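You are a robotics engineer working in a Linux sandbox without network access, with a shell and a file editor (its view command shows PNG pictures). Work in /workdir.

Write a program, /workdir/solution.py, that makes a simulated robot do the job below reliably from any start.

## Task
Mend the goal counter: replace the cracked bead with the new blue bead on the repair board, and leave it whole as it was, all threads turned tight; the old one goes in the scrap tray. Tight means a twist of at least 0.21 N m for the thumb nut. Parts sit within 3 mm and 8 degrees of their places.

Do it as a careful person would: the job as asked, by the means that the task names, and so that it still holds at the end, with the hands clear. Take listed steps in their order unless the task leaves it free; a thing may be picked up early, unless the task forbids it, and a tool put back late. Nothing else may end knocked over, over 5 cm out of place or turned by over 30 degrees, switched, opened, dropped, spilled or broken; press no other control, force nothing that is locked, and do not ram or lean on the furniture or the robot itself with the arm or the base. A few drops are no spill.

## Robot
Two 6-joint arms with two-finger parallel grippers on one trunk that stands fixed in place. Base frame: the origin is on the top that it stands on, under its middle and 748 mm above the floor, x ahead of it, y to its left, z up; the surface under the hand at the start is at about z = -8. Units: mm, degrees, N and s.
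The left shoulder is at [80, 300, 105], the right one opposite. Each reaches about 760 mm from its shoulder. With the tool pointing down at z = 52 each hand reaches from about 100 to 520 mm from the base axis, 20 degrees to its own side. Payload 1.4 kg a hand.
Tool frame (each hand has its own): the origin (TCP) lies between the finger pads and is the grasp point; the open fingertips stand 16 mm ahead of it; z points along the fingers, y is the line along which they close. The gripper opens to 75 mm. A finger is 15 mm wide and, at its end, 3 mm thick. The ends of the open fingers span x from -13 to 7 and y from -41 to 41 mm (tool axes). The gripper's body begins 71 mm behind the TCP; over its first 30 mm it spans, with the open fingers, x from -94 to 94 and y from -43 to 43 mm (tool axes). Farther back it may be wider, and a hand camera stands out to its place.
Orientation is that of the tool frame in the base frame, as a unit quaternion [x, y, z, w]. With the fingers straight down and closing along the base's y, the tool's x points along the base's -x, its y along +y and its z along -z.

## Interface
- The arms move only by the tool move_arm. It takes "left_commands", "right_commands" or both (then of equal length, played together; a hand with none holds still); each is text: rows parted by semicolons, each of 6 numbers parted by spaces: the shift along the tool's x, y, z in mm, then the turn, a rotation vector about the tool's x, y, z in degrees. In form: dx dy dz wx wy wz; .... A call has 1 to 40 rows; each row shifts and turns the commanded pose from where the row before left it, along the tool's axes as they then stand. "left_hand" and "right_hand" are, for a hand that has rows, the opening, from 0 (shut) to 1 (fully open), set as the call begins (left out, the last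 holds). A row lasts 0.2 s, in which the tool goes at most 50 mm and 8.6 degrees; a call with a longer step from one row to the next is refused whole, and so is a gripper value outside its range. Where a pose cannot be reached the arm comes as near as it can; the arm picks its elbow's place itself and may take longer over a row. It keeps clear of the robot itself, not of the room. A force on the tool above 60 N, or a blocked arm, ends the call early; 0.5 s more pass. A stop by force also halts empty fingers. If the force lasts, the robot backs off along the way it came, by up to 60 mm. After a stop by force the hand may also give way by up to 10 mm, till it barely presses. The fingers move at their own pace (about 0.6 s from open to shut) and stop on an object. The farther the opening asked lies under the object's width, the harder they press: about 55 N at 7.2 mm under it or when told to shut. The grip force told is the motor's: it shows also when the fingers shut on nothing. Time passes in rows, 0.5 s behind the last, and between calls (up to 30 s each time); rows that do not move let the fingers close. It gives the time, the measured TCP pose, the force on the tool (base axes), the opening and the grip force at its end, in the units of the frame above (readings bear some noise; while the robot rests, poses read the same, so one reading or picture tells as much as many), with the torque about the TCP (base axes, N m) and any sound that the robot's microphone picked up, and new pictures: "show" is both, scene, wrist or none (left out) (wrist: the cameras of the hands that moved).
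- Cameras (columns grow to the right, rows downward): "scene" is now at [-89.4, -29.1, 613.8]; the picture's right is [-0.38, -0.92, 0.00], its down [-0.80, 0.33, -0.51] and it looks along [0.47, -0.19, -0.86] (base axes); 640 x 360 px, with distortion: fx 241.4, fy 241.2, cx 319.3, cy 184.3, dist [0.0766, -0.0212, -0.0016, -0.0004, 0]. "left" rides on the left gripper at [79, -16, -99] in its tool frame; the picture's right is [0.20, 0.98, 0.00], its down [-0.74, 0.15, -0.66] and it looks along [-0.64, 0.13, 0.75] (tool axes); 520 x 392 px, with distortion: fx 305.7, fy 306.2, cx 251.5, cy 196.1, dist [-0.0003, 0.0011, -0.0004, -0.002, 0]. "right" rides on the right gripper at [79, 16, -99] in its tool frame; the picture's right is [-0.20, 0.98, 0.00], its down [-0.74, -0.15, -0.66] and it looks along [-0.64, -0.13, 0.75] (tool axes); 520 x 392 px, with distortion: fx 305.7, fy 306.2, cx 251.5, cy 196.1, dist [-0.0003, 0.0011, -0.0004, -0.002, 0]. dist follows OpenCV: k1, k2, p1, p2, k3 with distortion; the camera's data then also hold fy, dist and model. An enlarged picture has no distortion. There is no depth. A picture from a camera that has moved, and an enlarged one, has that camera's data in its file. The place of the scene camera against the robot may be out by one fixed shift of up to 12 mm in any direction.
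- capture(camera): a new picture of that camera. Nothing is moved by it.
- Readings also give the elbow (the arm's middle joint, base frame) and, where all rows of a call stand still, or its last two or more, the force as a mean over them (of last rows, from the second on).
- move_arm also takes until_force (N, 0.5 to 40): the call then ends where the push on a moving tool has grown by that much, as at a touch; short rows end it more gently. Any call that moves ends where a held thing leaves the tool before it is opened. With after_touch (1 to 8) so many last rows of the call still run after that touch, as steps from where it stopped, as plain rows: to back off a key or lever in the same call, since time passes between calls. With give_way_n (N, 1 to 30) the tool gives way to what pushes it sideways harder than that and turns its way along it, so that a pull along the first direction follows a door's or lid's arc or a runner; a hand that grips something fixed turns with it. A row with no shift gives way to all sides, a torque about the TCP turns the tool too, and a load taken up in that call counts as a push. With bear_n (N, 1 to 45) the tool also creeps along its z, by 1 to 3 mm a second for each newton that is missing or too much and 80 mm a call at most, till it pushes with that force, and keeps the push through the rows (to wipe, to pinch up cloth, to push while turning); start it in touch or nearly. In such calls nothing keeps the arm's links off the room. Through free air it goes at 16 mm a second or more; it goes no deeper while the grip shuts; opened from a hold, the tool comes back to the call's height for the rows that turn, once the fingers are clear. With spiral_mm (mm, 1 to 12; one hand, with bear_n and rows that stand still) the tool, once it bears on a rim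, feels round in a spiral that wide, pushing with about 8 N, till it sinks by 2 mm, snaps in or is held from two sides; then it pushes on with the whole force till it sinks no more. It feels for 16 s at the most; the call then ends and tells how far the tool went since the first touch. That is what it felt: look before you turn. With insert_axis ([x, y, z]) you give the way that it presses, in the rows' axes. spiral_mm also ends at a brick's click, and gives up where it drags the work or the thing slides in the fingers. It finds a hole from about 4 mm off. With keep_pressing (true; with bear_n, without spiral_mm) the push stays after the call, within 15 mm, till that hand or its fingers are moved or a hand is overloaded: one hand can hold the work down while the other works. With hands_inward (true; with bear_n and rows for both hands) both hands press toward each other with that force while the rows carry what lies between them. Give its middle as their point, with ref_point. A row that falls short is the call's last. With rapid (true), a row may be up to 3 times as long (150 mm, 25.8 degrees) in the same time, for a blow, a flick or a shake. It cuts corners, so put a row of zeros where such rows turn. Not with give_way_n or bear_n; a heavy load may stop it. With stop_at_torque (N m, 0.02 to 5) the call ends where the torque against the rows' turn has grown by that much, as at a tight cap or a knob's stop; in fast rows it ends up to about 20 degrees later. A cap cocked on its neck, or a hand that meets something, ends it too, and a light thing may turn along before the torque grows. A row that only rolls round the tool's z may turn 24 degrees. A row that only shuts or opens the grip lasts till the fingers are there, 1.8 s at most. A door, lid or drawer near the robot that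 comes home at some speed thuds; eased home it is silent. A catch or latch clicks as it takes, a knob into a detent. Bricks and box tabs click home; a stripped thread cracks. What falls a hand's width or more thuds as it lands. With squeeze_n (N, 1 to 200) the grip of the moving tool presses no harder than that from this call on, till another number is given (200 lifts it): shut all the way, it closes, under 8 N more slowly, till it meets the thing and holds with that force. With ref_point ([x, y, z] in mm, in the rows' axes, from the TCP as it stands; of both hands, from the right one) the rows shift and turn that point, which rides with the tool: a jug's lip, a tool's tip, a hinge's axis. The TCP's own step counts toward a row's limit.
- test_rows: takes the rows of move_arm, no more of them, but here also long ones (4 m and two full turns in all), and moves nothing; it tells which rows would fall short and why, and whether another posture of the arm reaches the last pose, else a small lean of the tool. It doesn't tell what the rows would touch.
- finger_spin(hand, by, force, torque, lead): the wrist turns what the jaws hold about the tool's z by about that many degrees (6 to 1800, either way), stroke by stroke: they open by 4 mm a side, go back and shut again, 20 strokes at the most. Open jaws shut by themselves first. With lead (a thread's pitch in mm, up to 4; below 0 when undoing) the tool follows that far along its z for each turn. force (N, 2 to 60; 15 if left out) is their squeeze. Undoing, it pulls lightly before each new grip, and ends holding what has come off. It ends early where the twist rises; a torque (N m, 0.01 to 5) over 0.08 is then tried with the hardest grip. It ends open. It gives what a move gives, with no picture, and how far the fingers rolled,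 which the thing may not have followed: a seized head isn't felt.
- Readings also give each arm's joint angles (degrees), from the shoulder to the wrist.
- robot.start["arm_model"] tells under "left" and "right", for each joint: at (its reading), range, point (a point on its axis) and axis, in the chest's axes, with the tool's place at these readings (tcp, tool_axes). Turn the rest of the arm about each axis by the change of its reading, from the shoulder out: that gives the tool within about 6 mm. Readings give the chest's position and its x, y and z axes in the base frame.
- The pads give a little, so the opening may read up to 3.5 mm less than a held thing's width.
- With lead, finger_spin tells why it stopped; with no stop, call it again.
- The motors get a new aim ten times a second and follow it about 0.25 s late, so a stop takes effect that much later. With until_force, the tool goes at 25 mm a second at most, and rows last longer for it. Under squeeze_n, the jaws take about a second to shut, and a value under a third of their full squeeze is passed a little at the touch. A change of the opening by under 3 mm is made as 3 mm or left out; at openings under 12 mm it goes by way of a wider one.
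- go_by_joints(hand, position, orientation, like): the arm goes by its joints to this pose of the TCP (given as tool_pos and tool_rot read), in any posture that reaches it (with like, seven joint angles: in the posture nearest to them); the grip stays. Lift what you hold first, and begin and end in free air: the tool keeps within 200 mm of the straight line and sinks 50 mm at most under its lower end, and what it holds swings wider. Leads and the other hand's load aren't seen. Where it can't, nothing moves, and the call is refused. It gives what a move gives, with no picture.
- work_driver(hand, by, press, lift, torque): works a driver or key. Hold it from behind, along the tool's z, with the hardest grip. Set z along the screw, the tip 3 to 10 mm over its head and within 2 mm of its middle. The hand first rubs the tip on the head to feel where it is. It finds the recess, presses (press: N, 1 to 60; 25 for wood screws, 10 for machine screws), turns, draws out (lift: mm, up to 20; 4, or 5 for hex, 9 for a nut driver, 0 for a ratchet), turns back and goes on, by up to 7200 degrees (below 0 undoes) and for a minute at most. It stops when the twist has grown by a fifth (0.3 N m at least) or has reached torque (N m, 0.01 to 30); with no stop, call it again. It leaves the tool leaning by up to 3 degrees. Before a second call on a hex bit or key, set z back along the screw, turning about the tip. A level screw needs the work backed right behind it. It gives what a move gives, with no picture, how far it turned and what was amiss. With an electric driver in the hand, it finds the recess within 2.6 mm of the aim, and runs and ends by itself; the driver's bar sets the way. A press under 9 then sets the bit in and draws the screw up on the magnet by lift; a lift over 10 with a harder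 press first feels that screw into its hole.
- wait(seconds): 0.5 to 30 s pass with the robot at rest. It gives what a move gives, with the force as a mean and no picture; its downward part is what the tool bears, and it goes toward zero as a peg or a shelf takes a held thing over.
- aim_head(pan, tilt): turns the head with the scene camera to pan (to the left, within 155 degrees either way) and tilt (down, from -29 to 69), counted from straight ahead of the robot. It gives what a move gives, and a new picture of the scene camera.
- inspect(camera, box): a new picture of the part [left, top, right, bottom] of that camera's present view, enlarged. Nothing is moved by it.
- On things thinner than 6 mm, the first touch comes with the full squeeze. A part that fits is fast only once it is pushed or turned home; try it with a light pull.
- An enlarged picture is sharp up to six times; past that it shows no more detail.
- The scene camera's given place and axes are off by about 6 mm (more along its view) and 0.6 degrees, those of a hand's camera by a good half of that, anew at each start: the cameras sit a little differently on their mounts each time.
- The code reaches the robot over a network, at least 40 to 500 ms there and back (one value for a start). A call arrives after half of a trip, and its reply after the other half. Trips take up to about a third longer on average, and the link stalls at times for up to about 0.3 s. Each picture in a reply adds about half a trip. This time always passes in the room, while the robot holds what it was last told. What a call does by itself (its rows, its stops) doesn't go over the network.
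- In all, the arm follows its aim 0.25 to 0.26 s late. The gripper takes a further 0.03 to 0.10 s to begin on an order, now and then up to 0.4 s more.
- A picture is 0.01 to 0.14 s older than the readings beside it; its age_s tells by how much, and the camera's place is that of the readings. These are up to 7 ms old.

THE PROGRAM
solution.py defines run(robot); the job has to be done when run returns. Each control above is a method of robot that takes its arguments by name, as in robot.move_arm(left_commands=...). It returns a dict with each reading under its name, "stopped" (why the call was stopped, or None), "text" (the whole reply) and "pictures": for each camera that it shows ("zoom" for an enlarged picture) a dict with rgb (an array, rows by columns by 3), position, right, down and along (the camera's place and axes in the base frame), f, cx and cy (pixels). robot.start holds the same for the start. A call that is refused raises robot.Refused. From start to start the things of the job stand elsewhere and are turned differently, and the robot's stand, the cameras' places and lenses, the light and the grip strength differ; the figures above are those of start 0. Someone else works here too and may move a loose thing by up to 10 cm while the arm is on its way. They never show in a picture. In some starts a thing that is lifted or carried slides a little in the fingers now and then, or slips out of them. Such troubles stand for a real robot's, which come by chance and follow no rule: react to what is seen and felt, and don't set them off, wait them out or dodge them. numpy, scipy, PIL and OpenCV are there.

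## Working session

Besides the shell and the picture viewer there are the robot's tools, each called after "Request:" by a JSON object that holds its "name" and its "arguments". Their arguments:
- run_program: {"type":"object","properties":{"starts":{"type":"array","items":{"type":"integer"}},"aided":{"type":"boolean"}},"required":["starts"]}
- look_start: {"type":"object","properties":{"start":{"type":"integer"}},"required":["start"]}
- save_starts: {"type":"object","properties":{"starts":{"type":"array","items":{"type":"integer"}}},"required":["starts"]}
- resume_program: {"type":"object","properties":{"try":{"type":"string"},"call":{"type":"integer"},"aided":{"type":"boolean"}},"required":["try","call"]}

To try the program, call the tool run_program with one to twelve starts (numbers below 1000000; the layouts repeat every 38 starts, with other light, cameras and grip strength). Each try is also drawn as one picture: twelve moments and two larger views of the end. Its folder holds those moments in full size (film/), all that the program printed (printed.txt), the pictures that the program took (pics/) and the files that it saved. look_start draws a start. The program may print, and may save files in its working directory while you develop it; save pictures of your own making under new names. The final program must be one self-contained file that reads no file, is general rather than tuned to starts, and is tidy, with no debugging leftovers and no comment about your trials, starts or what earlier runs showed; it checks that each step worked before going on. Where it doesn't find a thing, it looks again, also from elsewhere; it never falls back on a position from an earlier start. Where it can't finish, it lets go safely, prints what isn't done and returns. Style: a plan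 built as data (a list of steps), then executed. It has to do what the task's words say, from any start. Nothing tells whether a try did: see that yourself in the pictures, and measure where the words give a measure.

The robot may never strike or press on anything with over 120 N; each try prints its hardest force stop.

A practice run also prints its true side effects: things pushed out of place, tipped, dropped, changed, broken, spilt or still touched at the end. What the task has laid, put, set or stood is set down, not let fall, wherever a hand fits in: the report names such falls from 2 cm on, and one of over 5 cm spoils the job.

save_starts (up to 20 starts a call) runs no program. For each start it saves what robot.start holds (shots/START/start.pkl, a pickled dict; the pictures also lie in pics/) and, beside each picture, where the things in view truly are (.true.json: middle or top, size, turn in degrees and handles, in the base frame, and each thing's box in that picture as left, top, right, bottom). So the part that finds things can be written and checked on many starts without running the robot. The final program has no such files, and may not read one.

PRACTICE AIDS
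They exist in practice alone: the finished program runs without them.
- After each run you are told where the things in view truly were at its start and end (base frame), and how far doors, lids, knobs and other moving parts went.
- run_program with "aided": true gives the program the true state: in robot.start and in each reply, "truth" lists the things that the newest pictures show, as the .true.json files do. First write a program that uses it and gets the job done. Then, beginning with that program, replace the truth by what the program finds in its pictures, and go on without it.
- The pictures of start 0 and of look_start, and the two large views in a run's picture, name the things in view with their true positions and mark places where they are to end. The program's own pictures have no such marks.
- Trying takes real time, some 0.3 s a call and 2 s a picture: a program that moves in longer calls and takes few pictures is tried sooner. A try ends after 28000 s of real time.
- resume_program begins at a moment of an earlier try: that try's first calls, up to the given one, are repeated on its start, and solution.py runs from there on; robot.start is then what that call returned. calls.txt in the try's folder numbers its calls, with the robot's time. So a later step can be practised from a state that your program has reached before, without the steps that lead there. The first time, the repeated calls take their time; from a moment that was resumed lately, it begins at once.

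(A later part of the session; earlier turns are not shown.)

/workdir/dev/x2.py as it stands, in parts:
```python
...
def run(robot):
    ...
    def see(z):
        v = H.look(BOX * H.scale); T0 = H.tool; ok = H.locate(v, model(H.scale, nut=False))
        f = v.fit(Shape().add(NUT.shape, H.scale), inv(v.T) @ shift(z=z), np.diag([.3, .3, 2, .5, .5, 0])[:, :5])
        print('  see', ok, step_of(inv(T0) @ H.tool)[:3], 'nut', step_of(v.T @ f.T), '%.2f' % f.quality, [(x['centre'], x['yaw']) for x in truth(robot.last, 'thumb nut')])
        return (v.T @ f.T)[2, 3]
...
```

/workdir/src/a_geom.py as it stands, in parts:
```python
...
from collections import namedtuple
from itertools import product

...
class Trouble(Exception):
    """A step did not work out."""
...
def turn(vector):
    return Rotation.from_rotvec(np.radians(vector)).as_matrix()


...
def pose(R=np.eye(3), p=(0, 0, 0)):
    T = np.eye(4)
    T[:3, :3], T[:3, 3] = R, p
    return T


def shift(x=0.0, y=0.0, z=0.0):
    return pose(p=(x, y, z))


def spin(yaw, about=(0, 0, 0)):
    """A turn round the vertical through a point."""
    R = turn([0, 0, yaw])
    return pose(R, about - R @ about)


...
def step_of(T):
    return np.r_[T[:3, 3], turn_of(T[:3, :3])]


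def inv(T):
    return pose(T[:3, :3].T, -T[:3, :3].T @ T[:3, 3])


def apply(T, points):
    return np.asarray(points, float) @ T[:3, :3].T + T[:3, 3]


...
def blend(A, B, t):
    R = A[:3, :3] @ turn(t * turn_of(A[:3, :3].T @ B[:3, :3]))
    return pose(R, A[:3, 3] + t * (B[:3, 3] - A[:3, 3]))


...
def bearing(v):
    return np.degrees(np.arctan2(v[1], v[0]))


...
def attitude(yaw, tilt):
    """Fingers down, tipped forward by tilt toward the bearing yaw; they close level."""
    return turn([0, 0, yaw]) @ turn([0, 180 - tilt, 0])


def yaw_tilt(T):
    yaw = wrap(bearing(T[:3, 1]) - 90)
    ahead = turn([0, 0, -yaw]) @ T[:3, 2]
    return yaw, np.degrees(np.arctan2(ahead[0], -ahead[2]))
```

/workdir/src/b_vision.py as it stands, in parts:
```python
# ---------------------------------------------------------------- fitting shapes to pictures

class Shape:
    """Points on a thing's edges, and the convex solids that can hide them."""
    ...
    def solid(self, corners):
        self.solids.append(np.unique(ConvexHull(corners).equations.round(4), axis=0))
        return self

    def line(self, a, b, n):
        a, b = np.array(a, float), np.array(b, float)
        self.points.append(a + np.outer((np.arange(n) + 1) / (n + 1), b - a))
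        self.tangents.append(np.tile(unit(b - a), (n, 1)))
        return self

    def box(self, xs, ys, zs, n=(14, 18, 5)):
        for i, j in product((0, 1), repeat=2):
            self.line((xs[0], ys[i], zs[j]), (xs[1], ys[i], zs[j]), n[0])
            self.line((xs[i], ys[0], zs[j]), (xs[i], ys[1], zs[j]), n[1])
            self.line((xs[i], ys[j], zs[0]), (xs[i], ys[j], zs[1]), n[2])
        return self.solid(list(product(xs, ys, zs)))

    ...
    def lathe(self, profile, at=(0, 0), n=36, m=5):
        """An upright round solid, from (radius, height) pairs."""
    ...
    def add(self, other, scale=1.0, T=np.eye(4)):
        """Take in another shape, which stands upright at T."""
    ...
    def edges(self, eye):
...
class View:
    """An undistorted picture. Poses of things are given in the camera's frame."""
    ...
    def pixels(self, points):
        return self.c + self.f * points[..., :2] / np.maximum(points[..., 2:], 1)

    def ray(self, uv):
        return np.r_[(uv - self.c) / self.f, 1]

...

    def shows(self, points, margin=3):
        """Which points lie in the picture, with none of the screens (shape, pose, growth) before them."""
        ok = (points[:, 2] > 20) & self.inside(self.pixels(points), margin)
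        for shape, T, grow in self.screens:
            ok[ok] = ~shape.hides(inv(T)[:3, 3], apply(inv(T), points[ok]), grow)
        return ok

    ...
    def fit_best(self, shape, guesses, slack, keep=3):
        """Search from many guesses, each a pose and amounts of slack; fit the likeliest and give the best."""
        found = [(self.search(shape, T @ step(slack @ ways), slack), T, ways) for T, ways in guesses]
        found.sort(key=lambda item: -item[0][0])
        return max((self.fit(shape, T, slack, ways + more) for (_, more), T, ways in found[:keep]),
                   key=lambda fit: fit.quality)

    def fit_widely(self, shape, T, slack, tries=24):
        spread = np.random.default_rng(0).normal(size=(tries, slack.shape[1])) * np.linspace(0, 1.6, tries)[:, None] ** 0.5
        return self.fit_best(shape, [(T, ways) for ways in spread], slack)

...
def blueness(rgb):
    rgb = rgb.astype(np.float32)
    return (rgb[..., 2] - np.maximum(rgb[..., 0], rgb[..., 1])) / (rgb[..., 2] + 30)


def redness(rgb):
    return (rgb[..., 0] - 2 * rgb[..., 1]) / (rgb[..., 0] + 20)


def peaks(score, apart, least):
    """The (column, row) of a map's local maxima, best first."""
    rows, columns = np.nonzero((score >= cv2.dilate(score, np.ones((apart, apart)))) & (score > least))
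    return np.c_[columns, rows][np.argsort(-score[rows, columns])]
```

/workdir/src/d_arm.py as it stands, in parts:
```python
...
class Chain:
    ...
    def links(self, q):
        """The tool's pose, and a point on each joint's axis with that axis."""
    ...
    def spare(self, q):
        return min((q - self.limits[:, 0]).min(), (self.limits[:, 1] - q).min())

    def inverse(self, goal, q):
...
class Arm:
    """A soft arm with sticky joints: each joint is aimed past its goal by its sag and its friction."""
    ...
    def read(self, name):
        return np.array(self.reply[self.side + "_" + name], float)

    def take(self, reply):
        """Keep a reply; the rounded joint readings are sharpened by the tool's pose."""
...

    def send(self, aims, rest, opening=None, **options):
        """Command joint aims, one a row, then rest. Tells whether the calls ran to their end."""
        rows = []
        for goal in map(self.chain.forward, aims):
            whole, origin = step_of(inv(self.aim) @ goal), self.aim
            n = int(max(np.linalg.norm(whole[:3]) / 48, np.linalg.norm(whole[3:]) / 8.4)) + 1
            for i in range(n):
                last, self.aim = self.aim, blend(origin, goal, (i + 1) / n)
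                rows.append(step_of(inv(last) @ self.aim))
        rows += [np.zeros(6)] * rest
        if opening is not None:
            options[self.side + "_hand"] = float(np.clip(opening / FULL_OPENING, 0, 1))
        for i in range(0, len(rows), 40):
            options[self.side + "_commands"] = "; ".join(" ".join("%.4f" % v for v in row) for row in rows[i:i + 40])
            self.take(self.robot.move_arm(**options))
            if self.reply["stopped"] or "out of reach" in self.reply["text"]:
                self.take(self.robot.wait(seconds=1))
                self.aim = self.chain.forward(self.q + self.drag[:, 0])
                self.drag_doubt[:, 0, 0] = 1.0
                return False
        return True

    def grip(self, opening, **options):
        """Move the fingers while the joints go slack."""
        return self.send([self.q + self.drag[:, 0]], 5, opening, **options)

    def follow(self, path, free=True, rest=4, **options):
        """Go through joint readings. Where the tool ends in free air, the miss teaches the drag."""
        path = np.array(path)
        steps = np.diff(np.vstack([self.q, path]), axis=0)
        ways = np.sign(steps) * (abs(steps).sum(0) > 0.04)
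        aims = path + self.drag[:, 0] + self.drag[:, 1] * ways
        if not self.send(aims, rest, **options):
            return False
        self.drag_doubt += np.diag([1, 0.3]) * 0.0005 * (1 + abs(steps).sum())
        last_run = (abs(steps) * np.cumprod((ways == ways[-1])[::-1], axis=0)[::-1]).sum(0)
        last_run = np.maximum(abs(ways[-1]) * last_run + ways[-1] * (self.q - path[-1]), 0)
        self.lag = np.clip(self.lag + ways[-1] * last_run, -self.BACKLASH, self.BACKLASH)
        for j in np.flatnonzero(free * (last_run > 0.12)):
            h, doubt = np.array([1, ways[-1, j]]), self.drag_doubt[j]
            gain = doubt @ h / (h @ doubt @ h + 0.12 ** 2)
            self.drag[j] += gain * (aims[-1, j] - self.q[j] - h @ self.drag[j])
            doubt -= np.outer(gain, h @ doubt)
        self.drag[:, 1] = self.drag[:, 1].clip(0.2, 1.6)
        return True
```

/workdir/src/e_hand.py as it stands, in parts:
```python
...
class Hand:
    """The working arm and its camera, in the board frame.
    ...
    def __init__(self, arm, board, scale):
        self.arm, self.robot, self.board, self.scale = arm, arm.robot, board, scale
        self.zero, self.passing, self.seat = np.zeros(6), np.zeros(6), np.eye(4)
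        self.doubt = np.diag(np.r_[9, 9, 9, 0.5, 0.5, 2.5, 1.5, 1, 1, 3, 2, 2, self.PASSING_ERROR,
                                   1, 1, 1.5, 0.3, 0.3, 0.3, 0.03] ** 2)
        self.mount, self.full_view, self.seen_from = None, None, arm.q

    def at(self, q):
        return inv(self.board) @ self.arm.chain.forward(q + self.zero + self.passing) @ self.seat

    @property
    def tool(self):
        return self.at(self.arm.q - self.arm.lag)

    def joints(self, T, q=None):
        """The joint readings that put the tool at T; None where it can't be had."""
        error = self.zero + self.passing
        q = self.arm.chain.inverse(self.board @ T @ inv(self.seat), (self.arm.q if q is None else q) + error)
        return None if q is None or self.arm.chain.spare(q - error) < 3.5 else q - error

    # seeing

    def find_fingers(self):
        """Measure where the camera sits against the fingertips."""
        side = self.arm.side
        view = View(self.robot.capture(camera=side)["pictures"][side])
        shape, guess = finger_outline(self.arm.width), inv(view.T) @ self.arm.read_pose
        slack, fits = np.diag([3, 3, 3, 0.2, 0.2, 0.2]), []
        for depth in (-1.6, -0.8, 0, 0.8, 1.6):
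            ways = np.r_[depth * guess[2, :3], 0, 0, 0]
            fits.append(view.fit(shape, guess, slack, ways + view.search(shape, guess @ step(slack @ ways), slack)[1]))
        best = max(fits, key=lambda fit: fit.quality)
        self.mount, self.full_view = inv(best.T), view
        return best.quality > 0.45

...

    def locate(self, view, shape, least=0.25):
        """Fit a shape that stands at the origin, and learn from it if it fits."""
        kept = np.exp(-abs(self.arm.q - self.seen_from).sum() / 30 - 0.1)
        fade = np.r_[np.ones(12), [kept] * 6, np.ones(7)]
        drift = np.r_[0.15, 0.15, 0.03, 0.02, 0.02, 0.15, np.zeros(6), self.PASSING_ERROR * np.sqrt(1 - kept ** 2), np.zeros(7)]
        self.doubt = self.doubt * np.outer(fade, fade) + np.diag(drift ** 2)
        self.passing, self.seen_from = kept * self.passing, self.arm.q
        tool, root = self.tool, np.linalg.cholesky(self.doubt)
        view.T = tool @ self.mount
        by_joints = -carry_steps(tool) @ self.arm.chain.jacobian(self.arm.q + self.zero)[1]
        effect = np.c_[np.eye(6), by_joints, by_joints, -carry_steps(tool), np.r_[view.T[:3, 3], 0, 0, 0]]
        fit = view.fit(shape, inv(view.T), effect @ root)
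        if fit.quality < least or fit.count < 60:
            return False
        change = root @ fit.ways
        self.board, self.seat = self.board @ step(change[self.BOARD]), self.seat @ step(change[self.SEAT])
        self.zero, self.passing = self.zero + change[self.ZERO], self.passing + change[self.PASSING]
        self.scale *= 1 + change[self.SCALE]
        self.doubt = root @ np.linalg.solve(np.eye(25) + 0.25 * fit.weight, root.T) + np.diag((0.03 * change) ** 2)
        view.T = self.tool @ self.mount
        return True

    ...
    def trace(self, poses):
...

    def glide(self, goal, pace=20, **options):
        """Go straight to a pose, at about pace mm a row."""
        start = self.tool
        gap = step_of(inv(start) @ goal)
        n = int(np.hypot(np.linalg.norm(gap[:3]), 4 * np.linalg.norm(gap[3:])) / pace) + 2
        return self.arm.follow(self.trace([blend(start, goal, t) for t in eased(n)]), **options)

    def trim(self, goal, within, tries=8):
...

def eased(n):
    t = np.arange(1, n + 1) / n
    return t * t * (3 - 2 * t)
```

View /tmp/m.png

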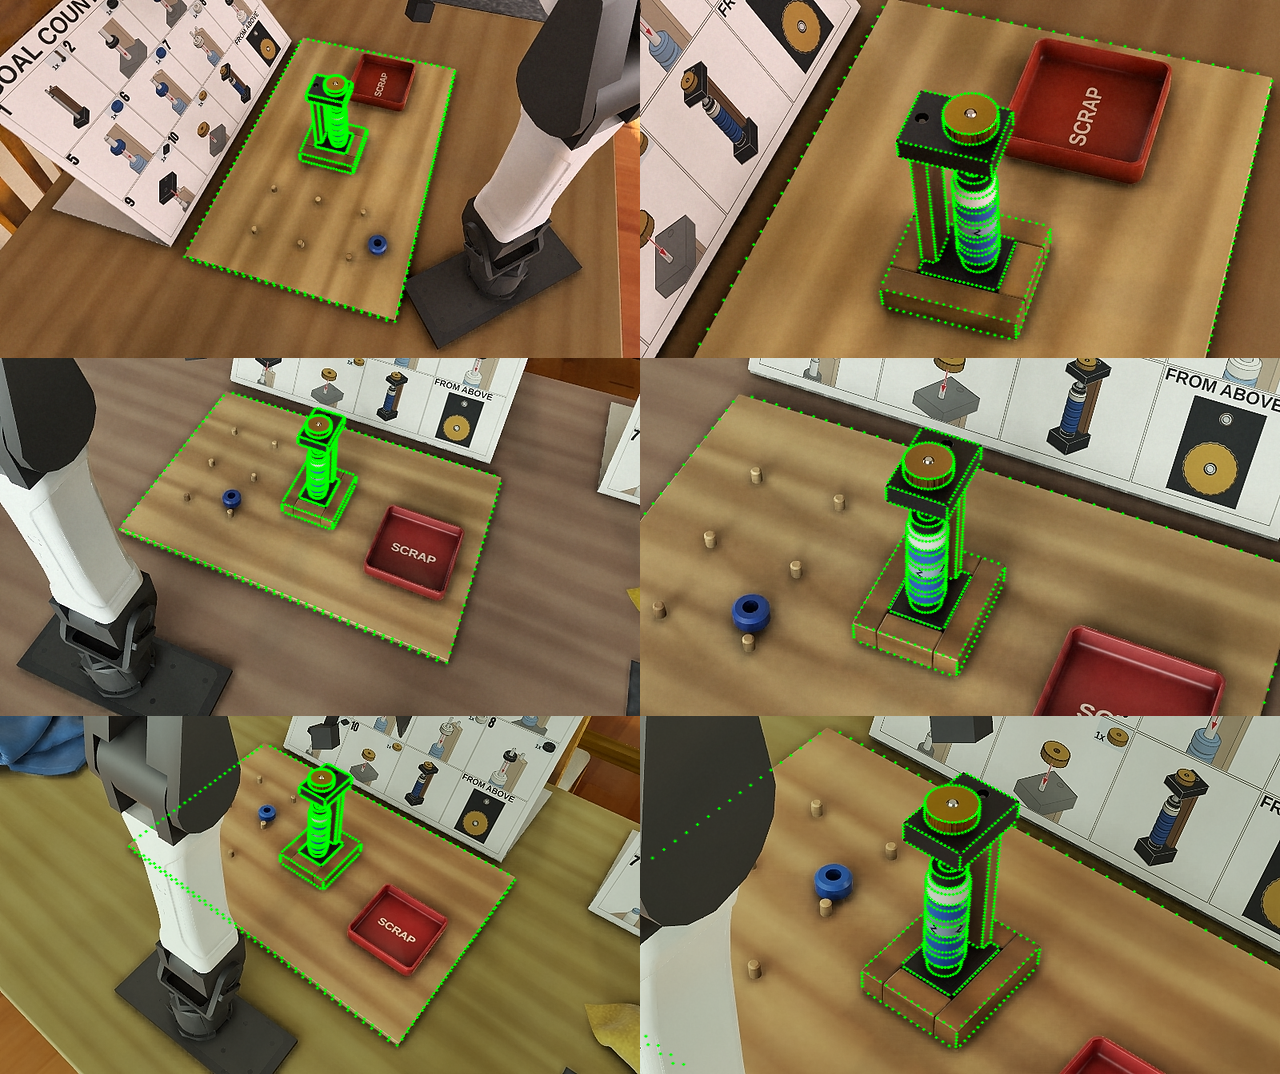

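```bash
cd /workdir && cat > src/c_models.py <<'E'
# ---------------------------------------------------------------- what the things look like
# Sizes are nominal: all but the tray's and the gripper's are multiplied by the scale that is seen.

STACK_FOOT, ROD_TOP, NUT_SEAT, STUD_TOP, PIN_Y, PITCH = 22.0, 130.0, 143.85, 158.0, 29.0, 1.0
TRAY_FLOOR = 4.0
FULL_OPENING = 75.0
FINGER_CORNER = np.array([6.0, 0.0, 14.4])

# A part's origin is the foot of its bore. It is pinched at y = middle, with the fingers' corner pinch high.
Kind = namedtuple("Kind", "shape height width middle pinch squeeze")
BEAD = Kind(Shape().lathe([(10.4, 0), (13, 2.5), (13, 11.5), (10.4, 14)]).ring(5.75, 14, n=24),
            14, 26, 0, 2.8, 25)
BUMPER = Kind(Shape().lathe([(10.8, 0.3), (10.8, 8.7)]).ring(5.75, 9, n=24), 9, 22, 0, 2.0, 15)
BRACKET = Kind(Shape().box((-19.8, 19.8), (-17.7, 36.7), (0, 13.85)).ring(3.5, 13.85, n=12)
               .ring(3.5, 13.85, (0, PIN_Y), n=12), 14, 40, 9.5, 3.0, 35)
NUT = Kind(Shape().lathe([(7.6, 0), (7.6, 4.3)], m=2).lathe([(15, 4.3), (15, 12.95)], n=48).ring(3.3, 12.95, n=16),
           13, 30, 0, 3.8, 35)

NEST = Shape().box((-37.8, 37.8), (-35.6, 51.8), (0, 20))
FRAME = (Shape().box((-20.3, 20.3), (-18.5, 33), (0, 22.2)).box((-11.5, 11.5), (24, 33.75), (22.2, ROD_TOP), (8, 4, 36))
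         .lathe([(5, STACK_FOOT), (5, ROD_TOP)], n=16, m=40).lathe([(3, ROD_TOP), (3, STUD_TOP - 1)], n=12, m=16)
         .lathe([(3, ROD_TOP), (3, 140)], (0, PIN_Y), n=12, m=6))
PEGS = Shape()
for peg in product((-100, -170), (-70, 0, 70)):
    PEGS.lathe([(4, 0), (4, 10.5)], peg, n=8, m=3)
BOARD_HALF = np.array([230.0, 150.0])
TRAY = Shape().box((-48, 48), (-48, 48), (0, 20.5), (20, 20, 0))


def finger_outline(width):
    shape = Shape()
    for side in (1, -1):
        far = [(5.8, 0, 14.4), (-5.05, 0, 14.4), (-17.9, 0.1, 0.5), (-54.6, 2.6, -40)]
        near = [(5.8, 0, 14.4), (5.8, 2.83, 14.4), (6.1, 7.48, -12.75), (6, 24, -52)]
        for corners, counts in ((far, (6, 8, 24)), (near, (2, 16, 20))):
            corners = [(x, side * (width / 2 + y), z) for x, y, z in corners]
            for a, b, n in zip(corners, corners[1:], counts):
                shape.line(a, b, n)
    return shape


def gripper(width):
    """The fingers, the gripper's body and the wrist as solids in the tool frame."""
    shape = Shape().solid(block((-94, 8), (-48, 48), (-70, -260)))
    cuts = [(14.4, -5, 3), (0.5, -18, 5.5), (-13, -30, 7.5), (-52, -66, 24), (-70, -82, 24)]
    for side, run in product((1, -1), (cuts[:3], cuts[2:])):
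        shape.solid([(x, side * (width / 2 + y), z) for z, far, thick in run for x in (far, 6) for y in (0, thick)])
    return shape


E
python3 - <<'E'
s=open('/workdir/src/a_geom.py').read()
s=s.rstrip('\n')+'''


def block(xs, ys, zs):
    return np.array(list(product(xs, ys, zs)), float)


def segment_gap(point, a, b):
    t = np.clip((point - a) @ (b - a) / ((b - a) @ (b - a)), 0, 1)
    return np.linalg.norm(a + t * (b - a) - point)


def eased(length):
    """Shares of a way of so many full steps, with a soft start and end."""
    n = int(length) + 3
    speed = np.minimum(np.minimum(np.arange(n) + 0.7, n - 0.3 - np.arange(n)), 2.7)
    return np.cumsum(speed) / speed.sum()


'''
open('/workdir/src/a_geom.py','w').write(s)
s=open('/workdir/src/b_vision.py').read()
s=s.replace("self.solid(list(product(xs, ys, zs)))","self.solid(block(xs, ys, zs))")
s=s.replace('''    def shows(self''','''    def frame(self, points, least):
        """A box of the picture's own shape round the points, and at least that share of it."""
        uv = self.pixels(points).clip(0, self.size)
        half = self.size / 2 * np.clip((np.ptp(uv, axis=0) / self.size).max() + 0.04, least, 1)
        middle = np.clip((uv.min(0) + uv.max(0)) / 2, half, self.size - half)
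        return [int(round(v)) for v in (*(middle - half), *(middle + half))]

    def shows(self''')
open('/workdir/src/b_vision.py','w').write(s)
s=open('/workdir/src/d_arm.py').read()
s=s.replace('''    def send(self, aims, rest, opening=None, **options):
        """Command joint aims, one a row, then rest. Tells whether the calls ran to their end."""
        rows = []
''','''    def send(self, aims, rest, opening=None, fingers_first=False, **options):
        """Command joint aims, one a row, then rest for some rows."""
        rows = [np.zeros(6)] * 3 * fingers_first
''').replace('''                self.take(self.robot.wait(seconds=1))
''','''                reason = self.reply["stopped"] or "out of reach"
                self.take(self.robot.wait(seconds=1))
''').replace('''                self.drag_doubt[:, 0, 0] = 1.0
                return False
        return True
''','''                self.drag_doubt[:, 0, 0] = 1.0
                raise Trouble("the arm stopped: %s" % reason)
''').replace('''        return self.send([self.q + self.drag[:, 0]], 5, opening, **options)''','''        self.send([self.q + self.drag[:, 0]], 5, opening, **options)''').replace('''        if not self.send(aims, rest, **options):
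            return False
''','''        self.send(aims, rest, **options)
''').replace('''.clip(0.2, 1.6)
        return True
''','''.clip(0.2, 1.6)

    def rise(self):
        """Lift the hand straight up, tipping it outward as the wrist demands, and draw it in."""
        start, foot = self.read_pose, self.chain.points[0]
        out = bearing(start[:3, 3] - foot)
        lifted = pose(turn(turn([0, 0, out]) @ [0, -30, 0]) @ start[:3, :3], (*start[:2, 3], 245))
        drawn_in = pose(attitude(out, 40), (*(foot + turn([0, 0, out]) @ [260, 0, 0])[:2], 290))
        path = [self.q]
        for a, b in ((start, lifted), (lifted, drawn_in)):
            for t in eased(7):
                q = self.chain.inverse(blend(a, b, t), path[-1])
                if q is None:
                    raise Trouble("the arm can't rise")
                path.append(q.clip(*(self.chain.limits + [2.5, -2.5]).T))
        self.follow(path[1:])
''')
open('/workdir/src/d_arm.py','w').write(s)
s=open('/workdir/src/e_hand.py').read()
s=s[:s.index('def eased')]
s=s.replace("np.r_[9, 9, 9, 0.5","np.r_[13, 13, 9, 0.5")
a=s.index("        slack, fits = np.diag([3, 3, 3"); b=s.index("    def locate")
s=s[:a]+'''        fit = view.fit_widely(shape, guess, np.diag([3, 3, 3, 0.2, 0.2, 0.2]))
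        self.mount, self.full_view = inv(fit.T), view
        return fit.quality > 0.45

    def look(self, points=None):
        """A picture of the hand's camera, enlarged to the given points."""
        side, camera = self.arm.side, self.tool @ self.mount
        if points is None:
            view = View(self.robot.capture(camera=side)["pictures"][side])
        else:
            box = self.full_view.frame(apply(inv(camera), points), 0.25)
            view = View(self.robot.inspect(camera=side, box=box)["pictures"]["zoom"])
        view.T, view.screens = camera, [(gripper(self.arm.width), inv(self.mount), 1.0)]
        return view

'''+s[b:]
s=s.replace('''        drift = np.r_[0.15, 0.15, 0.03, 0.02, 0.02, 0.15, np.zeros(6), self.PASSING_ERROR * np.sqrt(1 - kept ** 2), np.zeros(7)]
''','''        drift = np.r_[0.2, 0.2, 0.03, 0.02, 0.02, 0.3, np.zeros(19)]
        drift[self.PASSING] = self.PASSING_ERROR * np.sqrt(1 - kept ** 2)
''').replace('''        fit = view.fit(shape, inv(view.T), effect @ root)
''','''        slack = effect @ root
        fit = (view.fit_widely if np.linalg.norm(slack[:3]) > 5 else view.fit)(shape, inv(view.T), slack)
''').replace('''        n = int(np.hypot(np.linalg.norm(gap[:3]), 4 * np.linalg.norm(gap[3:])) / pace) + 2
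        return self.arm.follow(self.trace([blend(start, goal, t) for t in eased(n)]), **options)
''','''        length = np.hypot(np.linalg.norm(gap[:3]), 4 * np.linalg.norm(gap[3:])) / pace
        self.arm.follow(self.trace([blend(start, goal, t) for t in eased(length)]), **options)

    def lift(self, height, **options):
        self.glide(shift(z=height) @ self.tool, **options)

    def wiggle(self, goal, radius):
        """Circle level round a pose, outward and in again."""
        t = np.linspace(0, 1, 25)[1:]
        circle = radius * np.minimum(0.25 + t, 5 * (1 - t)) * np.exp(6j * np.pi * t)
        self.arm.follow(self.trace([shift(c.real, c.imag) @ goal for c in circle]), free=False, rest=2)
''').replace("def glide(self, goal, pace=20,","def glide(self, goal, pace=10,")
open('/workdir/src/e_hand.py','w').write(s)
E
cat > src/f_bench.py <<'E'
# ---------------------------------------------------------------- the things on the bench

class Part:
    """where is rod (rise above its seat), board or tray (T in the board frame), hand (T in the tool frame) or lost."""

    def __init__(self, name, kind, paint, seat=None):
        self.name, self.kind, self.paint, self.seat = name, kind, paint, seat
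        self.where, self.rise, self.T = "lost" if seat is None else "rod", 0.0, None


# Whether a colour may be that paint, beside the colour of the ground round it.
PAINTS = {
    "blue": lambda own, ground: blueness(own) > 0.2,
    "faded": lambda own, ground: own[2] > 0.8 * own[0],
    "white": lambda own, ground: blueness(own) < 0.2 and own[2] > 1.15 * ground[2],
    "black": lambda own, ground: blueness(own) < 0.2 and own[0] < 0.7 * ground[0],
    "brass": lambda own, ground: own[2] < 0.65 * own[0],
}


class Bench:
    """What is known of the things, and the looks that keep it true."""

    def __init__(self, robot):
        self.robot, self.hand, self.head, self.scene_view, self.tray = robot, None, None, None, None
        self.arms = [Arm(robot, side) for side in ("left", "right")]
        self.beads = [Part("blue bead", BEAD, "blue", STACK_FOOT + BUMPER.height + i * BEAD.height) for i in range(5)]
        self.nut, self.new_bead, self.cracked = Part("thumb nut", NUT, "brass", NUT_SEAT), Part("new bead", BEAD, "blue"), None
        self.parts = [Part("lower bumper", BUMPER, "black", STACK_FOOT), *self.beads,
                      Part("bumper", BUMPER, "black", self.beads[-1].seat + BEAD.height),
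                      Part("end bracket", BRACKET, "black", ROD_TOP), self.nut, self.new_bead]

    @property
    def scale(self):
        return self.hand.scale if self.hand else 1.0

    @property
    def held(self):
        return next((part for part in self.parts if part.where == "hand"), None)

    def shape(self, part):
        return Shape().add(part.kind.shape, self.scale)

    def place(self, part):
        if part.where == "rod":
            return shift(z=part.seat * self.scale + part.rise)
        return self.hand.tool @ part.T if part.where == "hand" else part.T

    def middle(self, part, T=None):
        centre = self.scale * np.array([0, part.kind.middle, part.kind.height / 2])
        return apply(self.place(part) if T is None else T, centre)

    def counter(self, but=None):
        shape = Shape().add(FRAME, self.scale)
        for part in self.parts:
            if part.where == "rod" and part is not but:
                shape.add(part.kind.shape, self.scale, self.place(part))
        return shape

    def fixtures(self, but=None):
        return self.counter(but).add(NEST, self.scale).add(PEGS, self.scale)

    def obstacles(self, but=None):
        """Points on everything that the hand has to keep clear of."""
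        shape = self.fixtures(but)
        if self.tray is not None:
            shape.add(TRAY, 1.04, self.tray)
        for part in self.parts:
            if part.where in ("board", "tray") and part is not but:
                shape.add(part.kind.shape, self.scale, part.T)
        points = shape.edges(np.array([0, -1000.0, 0]))[0]
        return points[np.unique(points // 5, axis=0, return_index=True)[1]]

    # the head's camera

    def head_zoom(self, points):
        """An enlarged picture round points that are given in the camera's frame."""
        box = self.scene_view.frame(points, 1 / 6)
        return View(self.robot.inspect(camera="scene", box=box)["pictures"]["zoom"])

    def find_counter(self):
        """Try the counter's shape on the blue spots in view, and put the nearer arm to work."""
        for pan in (None, 30, -25, 5, 55):
            reply = self.robot.capture(camera="scene") if pan is None else self.robot.aim_head(pan=pan, tilt=52)
            view = self.scene_view = View(reply["pictures"]["scene"])
            eye, blue = view.T[:3, 3], cv2.GaussianBlur(blueness(view.rgb), (0, 0), 2)
            rays = [view.T[:3, :3] @ view.ray(uv)
                    for uv in peaks(blue - cv2.GaussianBlur(blue, (0, 0), 7).clip(-0.1), 25, 0.1)]
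            spots = [(eye + ray * (60 - eye[2]) / ray[2]) * [1, 1, 0] for ray in rays if ray[2] < 0]
            for spot in [p for p in spots if 100 < p[0] < 550 and abs(p[1]) < 700][:5]:
                zoom = self.head_zoom(apply(inv(view.T), spot + block((-70, 70), (-70, 70), (0, 170))))
                guesses = [(inv(zoom.T) @ pose(turn([0, 0, yaw]), eye + (spot - eye) / size), np.zeros(6))
                           for yaw in range(-180, 1, 12) for size in (0.94, 1, 1.06)]
                fit = zoom.fit_best(self.fixtures(), guesses, np.diag([15, 15, 15, 0.4, 0.4, 5]))
                if fit.quality > 0.3 and fit.count > 200:
                    return self.take_board(zoom.T, fit.T)
        raise Trouble("the counter is not to be seen")

    def take_board(self, camera, seen):
        """The board lies about level with the robot's foot, which tells its size from its distance."""
        self.head = inv(pose(seen[:3, :3], seen[:3, 3] / self.scale))
        if self.hand:
            self.hand.lose_board(camera @ seen)
            return
        scale = (4 - camera[2, 3]) / (camera[2, :3] @ seen[:3, 3])
        board = camera @ pose(seen[:3, :3], scale * seen[:3, 3])
        arm = min(self.arms, key=lambda arm: np.linalg.norm(arm.chain.points[0] - apply(board, (-40, 0, 0))))
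        self.hand = Hand(arm, board, scale)

    def head_views(self):
        """Enlarged pictures that cover the board and the table round it."""
        camera = pose(self.head[:3, :3], self.scale * self.head[:3, 3])
        for x, y in ((-130, -40), (130, -40), (-130, 130), (130, 130), (-130, -210), (130, -210), (-350, 0), (350, 0)):
            view = self.head_zoom(apply(inv(camera), block((x - 120, x + 120), (y - 95, y + 95), (0,))))
            view.T = camera
            yield view

    # the hand's camera

    def look(self, points=None):
        view = self.hand.look(points)
        if self.held:
            self.see_held(view)
        return view

    def see_held(self, view):
        """Measure how the part sits in the fingers; from then on it hides what lies behind it."""
        part, mount = self.held, self.hand.mount
        slack = np.diag([0.5, 1.5, 1.5, 3, 0.5, 0.5 if part.kind is BRACKET else 0])
        fit = view.fit(self.shape(part), inv(mount) @ part.T, slack)
        if fit.quality < 0.25:
            fit = view.fit_widely(self.shape(part), inv(mount) @ part.T, slack * [1, 2.5, 2.5, 4, 1, 1])
        if fit.quality < 0.15:
            raise Trouble("the %s is not to be made out in the fingers" % part.name)
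        part.T = mount @ fit.T
        view.screens.append((self.shape(part), fit.T, 1.0))

    def see_counter(self, lowest=0.0, but=None):
        """Look at the counter from that height up, and set the hand's whereabouts by it."""
        foot = block((-40, 40), (-38, 54), (0, 20)) if lowest == 0 else block((-20, 20), (-20, 37), (lowest,))
        view = self.look(self.scale * np.vstack([foot, block((-22, 22), (-20, 37), (190 if self.held else 165,))]))
        if not self.hand.locate(self.screened(view, but), self.fixtures(but)):
            self.hand.lose_board(self.hand.board)
            view = self.look()
            if not self.hand.locate(self.screened(view, but), self.fixtures(but)):
                self.head = None
                raise Trouble("the counter is not as it should be")
        view.T = self.hand.tool @ self.hand.mount
        return view

    def screened(self, view, part):
        return view if part is None else view.behind(self.shape(part), inv(view.T) @ self.place(part), 1.5)

    def see_on_rod(self, view, part):
        """Measure how high a part sits over its seat."""
        view = view.behind(self.counter(part), inv(view.T), -0.3)
        fit = view.fit(self.shape(part), inv(view.T) @ self.place(part), np.diag([0.3, 0.3, 1.2, 0.3, 0.3, 0.5]))
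        if fit.quality > 0.15:
            part.rise = (view.T @ fit.T)[2, 3] - part.seat * self.scale
        return fit.quality > 0.15

    def frame_lift(self, part):
        """How far the counter has come up out of its nest along with the held part."""
        z = part.seat * self.scale
        view = self.look(block((-24, 24), (-22, 40), (z - 45, max(z + 35, 140))))
        fit = view.fit(self.counter(), inv(view.T) @ shift(z=3), np.diag([0.7, 0.7, 3, 0.3, 0.3, 0.5]))
        return (view.T @ fit.T)[2, 3]

    def see_lying(self, part, slack):
        """Measure anew where a loose part lies, within a few times slack of where it was."""
        view = self.look(self.middle(part) + block(*[(-22 - 2 * slack, 22 + 2 * slack)] * 2, (-8, 12)))
        ways = np.diag([slack, slack, 1.5, 0.3, 0.3, 3 if part.kind is BRACKET else 0])
        fit = view.behind(self.fixtures(), inv(view.T), 2).fit_widely(self.shape(part), inv(view.T) @ part.T, ways, 8)
        if fit.quality < 0.2 or not self.painted(view, part, fit.T):
            part.where = "lost"
            self.spot_part(view, part)
            raise Trouble("the %s is not where it was" % part.name)
        part.T = view.T @ fit.T

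    # looking for things

    def painted(self, view, part, T):
        ring = np.exp(2j * np.pi * np.arange(16) / 16) * part.kind.width / 2
        own, ground = (np.median(view.colours(apply(T, self.scale * np.c_[r * ring.real, r * ring.imag, [z] * 16])), axis=0)
                       for r, z in ((0.7, 0.85 * part.kind.height), (2.2, 0)))
        return PAINTS[part.paint](own, ground)

    def ground(self, view, z):
        """The view as a map from above, 3 mm a cell: the cells' places, their colours, and which are seen."""
        places = np.dstack([*np.meshgrid(np.arange(-480, 480, 3.0), np.arange(-330, 220, 3.0)), np.full((184, 320), z)])
        points = apply(inv(view.T), places)
        return places, view.colours(points), view.shows(points.reshape(-1, 3)).reshape(places.shape[:2])

    def spot_part(self, view, part):
        """Try a lost part's shape on the patches that stand out from the ground."""
        view = view.behind(self.fixtures(), inv(view.T), 1)
        places, colours, seen = self.ground(view, 0.6 * part.kind.height)
        odd = np.linalg.norm(colours - cv2.medianBlur(colours.astype(np.uint8), 31), axis=2).clip(0, 90) * seen
        size = part.kind.width / 9
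        odd = cv2.GaussianBlur(odd, (0, 0), size) - cv2.GaussianBlur(odd, (0, 0), 2.5 * size)
        others = [self.middle(other) for other in self.parts if other.where in ("board", "tray")]
        yaws, found = range(0, 360, 15) if part.kind is BRACKET else [0], []
        for column, row in peaks(odd * seen, 9, 4)[:10]:
            spot = places[row, column] * [1, 1, 0]
            guesses = [(inv(view.T) @ pose(turn([0, 0, yaw]), spot) @ shift(y=-part.kind.middle), np.zeros(6)) for yaw in yaws]
            fit = view.fit_best(self.shape(part), guesses, np.diag([6, 6, 1.5, 0.3, 0.3, 6 * (len(yaws) > 1)]))
            apart = all(np.linalg.norm(self.middle(part, view.T @ fit.T) - other) > 18 for other in others)
            if fit.quality > 0.3 and fit.count > 40 and apart and self.painted(view, part, fit.T):
                found.append(fit)
        if found:
            part.where, part.T = "board", view.T @ max(found, key=lambda fit: fit.quality).T
        return bool(found)

    def spot_tray(self, view):
        view = view.behind(self.fixtures(), inv(view.T), 1)
        places, colours, seen = self.ground(view, 12)
        red = cv2.GaussianBlur(((redness(colours) > 0.05) & seen).astype(float), (0, 0), 10)
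        for column, row in peaks(red - cv2.GaussianBlur(red, (0, 0), 20), 15, 0.1)[:3]:
            guesses = [(inv(view.T) @ pose(turn([0, 0, yaw]), places[row, column] * [1, 1, 0]), np.zeros(6))
                       for yaw in range(0, 90, 9)]
            fit = view.fit_best(TRAY, guesses, np.diag([8, 8, 3, 0.3, 0.3, 4]))
            floor = apply(fit.T, block(range(-36, 37, 12), range(-36, 37, 12), (12,)))
            floor = floor[view.shows(floor)]
            if fit.quality > 0.2 and len(floor) > 15 and np.mean(redness(view.colours(floor)) > 0.05) > 0.7:
                self.tray = shift(z=-(view.T @ fit.T)[2, 3]) @ view.T @ fit.T
                return True
        return False


E
cat > src/g_planner.py <<'E'
# ---------------------------------------------------------------- where the hand can go

class Planner:
    """Finds poses and ways that keep the hand clear of the things, the leaflet and the robot."""

    def __init__(self, bench, opening, but=None):
        self.bench, self.hand, self.points = bench, bench.hand, bench.obstacles(but)
        self.lens = apply(self.hand.mount, (0, 0, -12))
        self.body = gripper(opening).solid(self.lens + block(*[(-22, 22)] * 3))
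        self.body.solid(np.vstack([self.lens + block(*[(-12, 12)] * 3), block((0,), (-15, 15), (-100, -150))]))

    def room(self, q, load=None):
        """The least gap between the hand, with its load, and anything else."""
        tool = self.hand.at(q)
        local = apply(inv(tool), self.points)
        gaps = [(faces[:, :3] @ local.T + faces[:, 3:]).max(0).min() for faces in self.body.solids + (load or [])]
        flange, (_, shoulder, elbow, *_), _ = self.hand.arm.chain.links(q)
        lens, corners = apply(flange, self.lens), apply(tool, block((-94, 100), (-60, 60), (-70,)))
        return min(*gaps, apply(tool, self.lens)[2] - 28, segment_gap(lens, shoulder * [1, 1, 0], shoulder) - 80,
                   segment_gap(lens, shoulder, elbow) - 75, (160 + 0.3 * corners[:, 2] - corners[:, 1]).min())

    def best(self, options, least, ample):
        """Of options (cost, poses, answer), the answer whose poses are all in reach, cheap and roomy."""
        chosen, lowest = None, np.inf
        for cost, poses, answer in sorted(options, key=lambda option: option[0]):
            if cost >= lowest:
                break
            q, room = None, ample
            for T in poses:
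                q = self.hand.joints(T, q)
                room = -np.inf if q is None or self.hand.arm.chain.spare(q) < 5.5 else min(room, self.room(q))
                if room < least:
                    break
            else:
                if cost + ample - room < lowest:
                    chosen, lowest = answer, cost + ample - room
        return chosen

    def raised(self, T, height):
        yaw, tilt = yaw_tilt(T)
        for more in (0, 8, 16, 24, 32):
            q = self.hand.joints(pose(attitude(yaw, tilt + more), (*T[:2, 3], height)))
            if q is not None:
                return q
        return self.hand.joints(pose(attitude(self.hand.outward(T[:3, 3]), 32), (*T[:2, 3], height)))

    def route(self, goal):
        """Joint readings, one a row, that lead to a pose: directly, or over the things."""
        hand, held, end = self.hand, self.bench.held, self.hand.joints(goal)
        if end is None:
            raise Trouble("the arm can't get there")
        load = Shape().add(held.kind.shape, hand.scale, held.T).solids if held else None
        enough, routes = min(14, self.room(hand.arm.q, load) - 1, self.room(end, load) - 1), []
        for height in (0, 80, 130, STUD_TOP * hand.scale + 40, STUD_TOP * hand.scale + 80):
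            vias = [self.raised(T, height) for T in (hand.tool, goal) if T[2, 3] < height - 5]
            stops = np.array([hand.arm.q, *(q for q in vias if q is not None), end])
            gaps = [step_of(inv(hand.at(a)) @ hand.at(b)) for a, b in zip(stops, stops[1:])]
            way = np.cumsum([0] + [max(np.linalg.norm(gap[:3]) / 36, np.linalg.norm(gap[3:]) / 7, 0.01) for gap in gaps])
            fine, rows = (np.array([np.interp(shares * way[-1], way, joint) for joint in stops.T]).T
                          for shares in (np.linspace(0, 1, int(3 * way[-1]) + 3), eased(way[-1])))
            routes.append((min(self.room(q, load) for q in fine), rows))
            if routes[-1][0] >= enough:
                break
        room, rows = max(routes, key=lambda route: route[0])
        if room < min(enough, 4):
            raise Trouble("there is no free way")
        return rows


E
python3 - <<'E'
s=open('/workdir/src/e_hand.py').read()
s=s.replace('''    # seeing
''','''    @property
    def foot(self):
        return apply(inv(self.board), self.arm.chain.points[0])

    def outward(self, point):
        return bearing(np.array(point[:2]) - self.foot[:2])

    # seeing

    def lose_board(self, guess):
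        """The board has been moved on the table, to about that pose."""
        moved = inv(self.board) @ guess
        self.board = self.board @ shift(*moved[:2, 3]) @ spin(bearing(moved[:3, 0]))
        self.doubt += np.diag(np.r_[12, 12, 0.5, 0, 0, 3, np.zeros(19)] ** 2)
''')
open('/workdir/src/e_hand.py','w').write(s)
s=open('/workdir/src/b_vision.py').read()
s=s.replace('''    def shows(self''','''    def behind(self, shape, T, grow):
        """The same view, with one more thing that hides others."""
        view = copy(self)
        view.screens = self.screens + [(shape, T, grow)]
        return view

    def shows(self''')
open('/workdir/src/b_vision.py','w').write(s)
s=open('/workdir/src/a_geom.py').read()
s=s.replace("from itertools","from copy import copy\nfrom itertools")
open('/workdir/src/a_geom.py','w').write(s)
E
```

```text
(no output)
```

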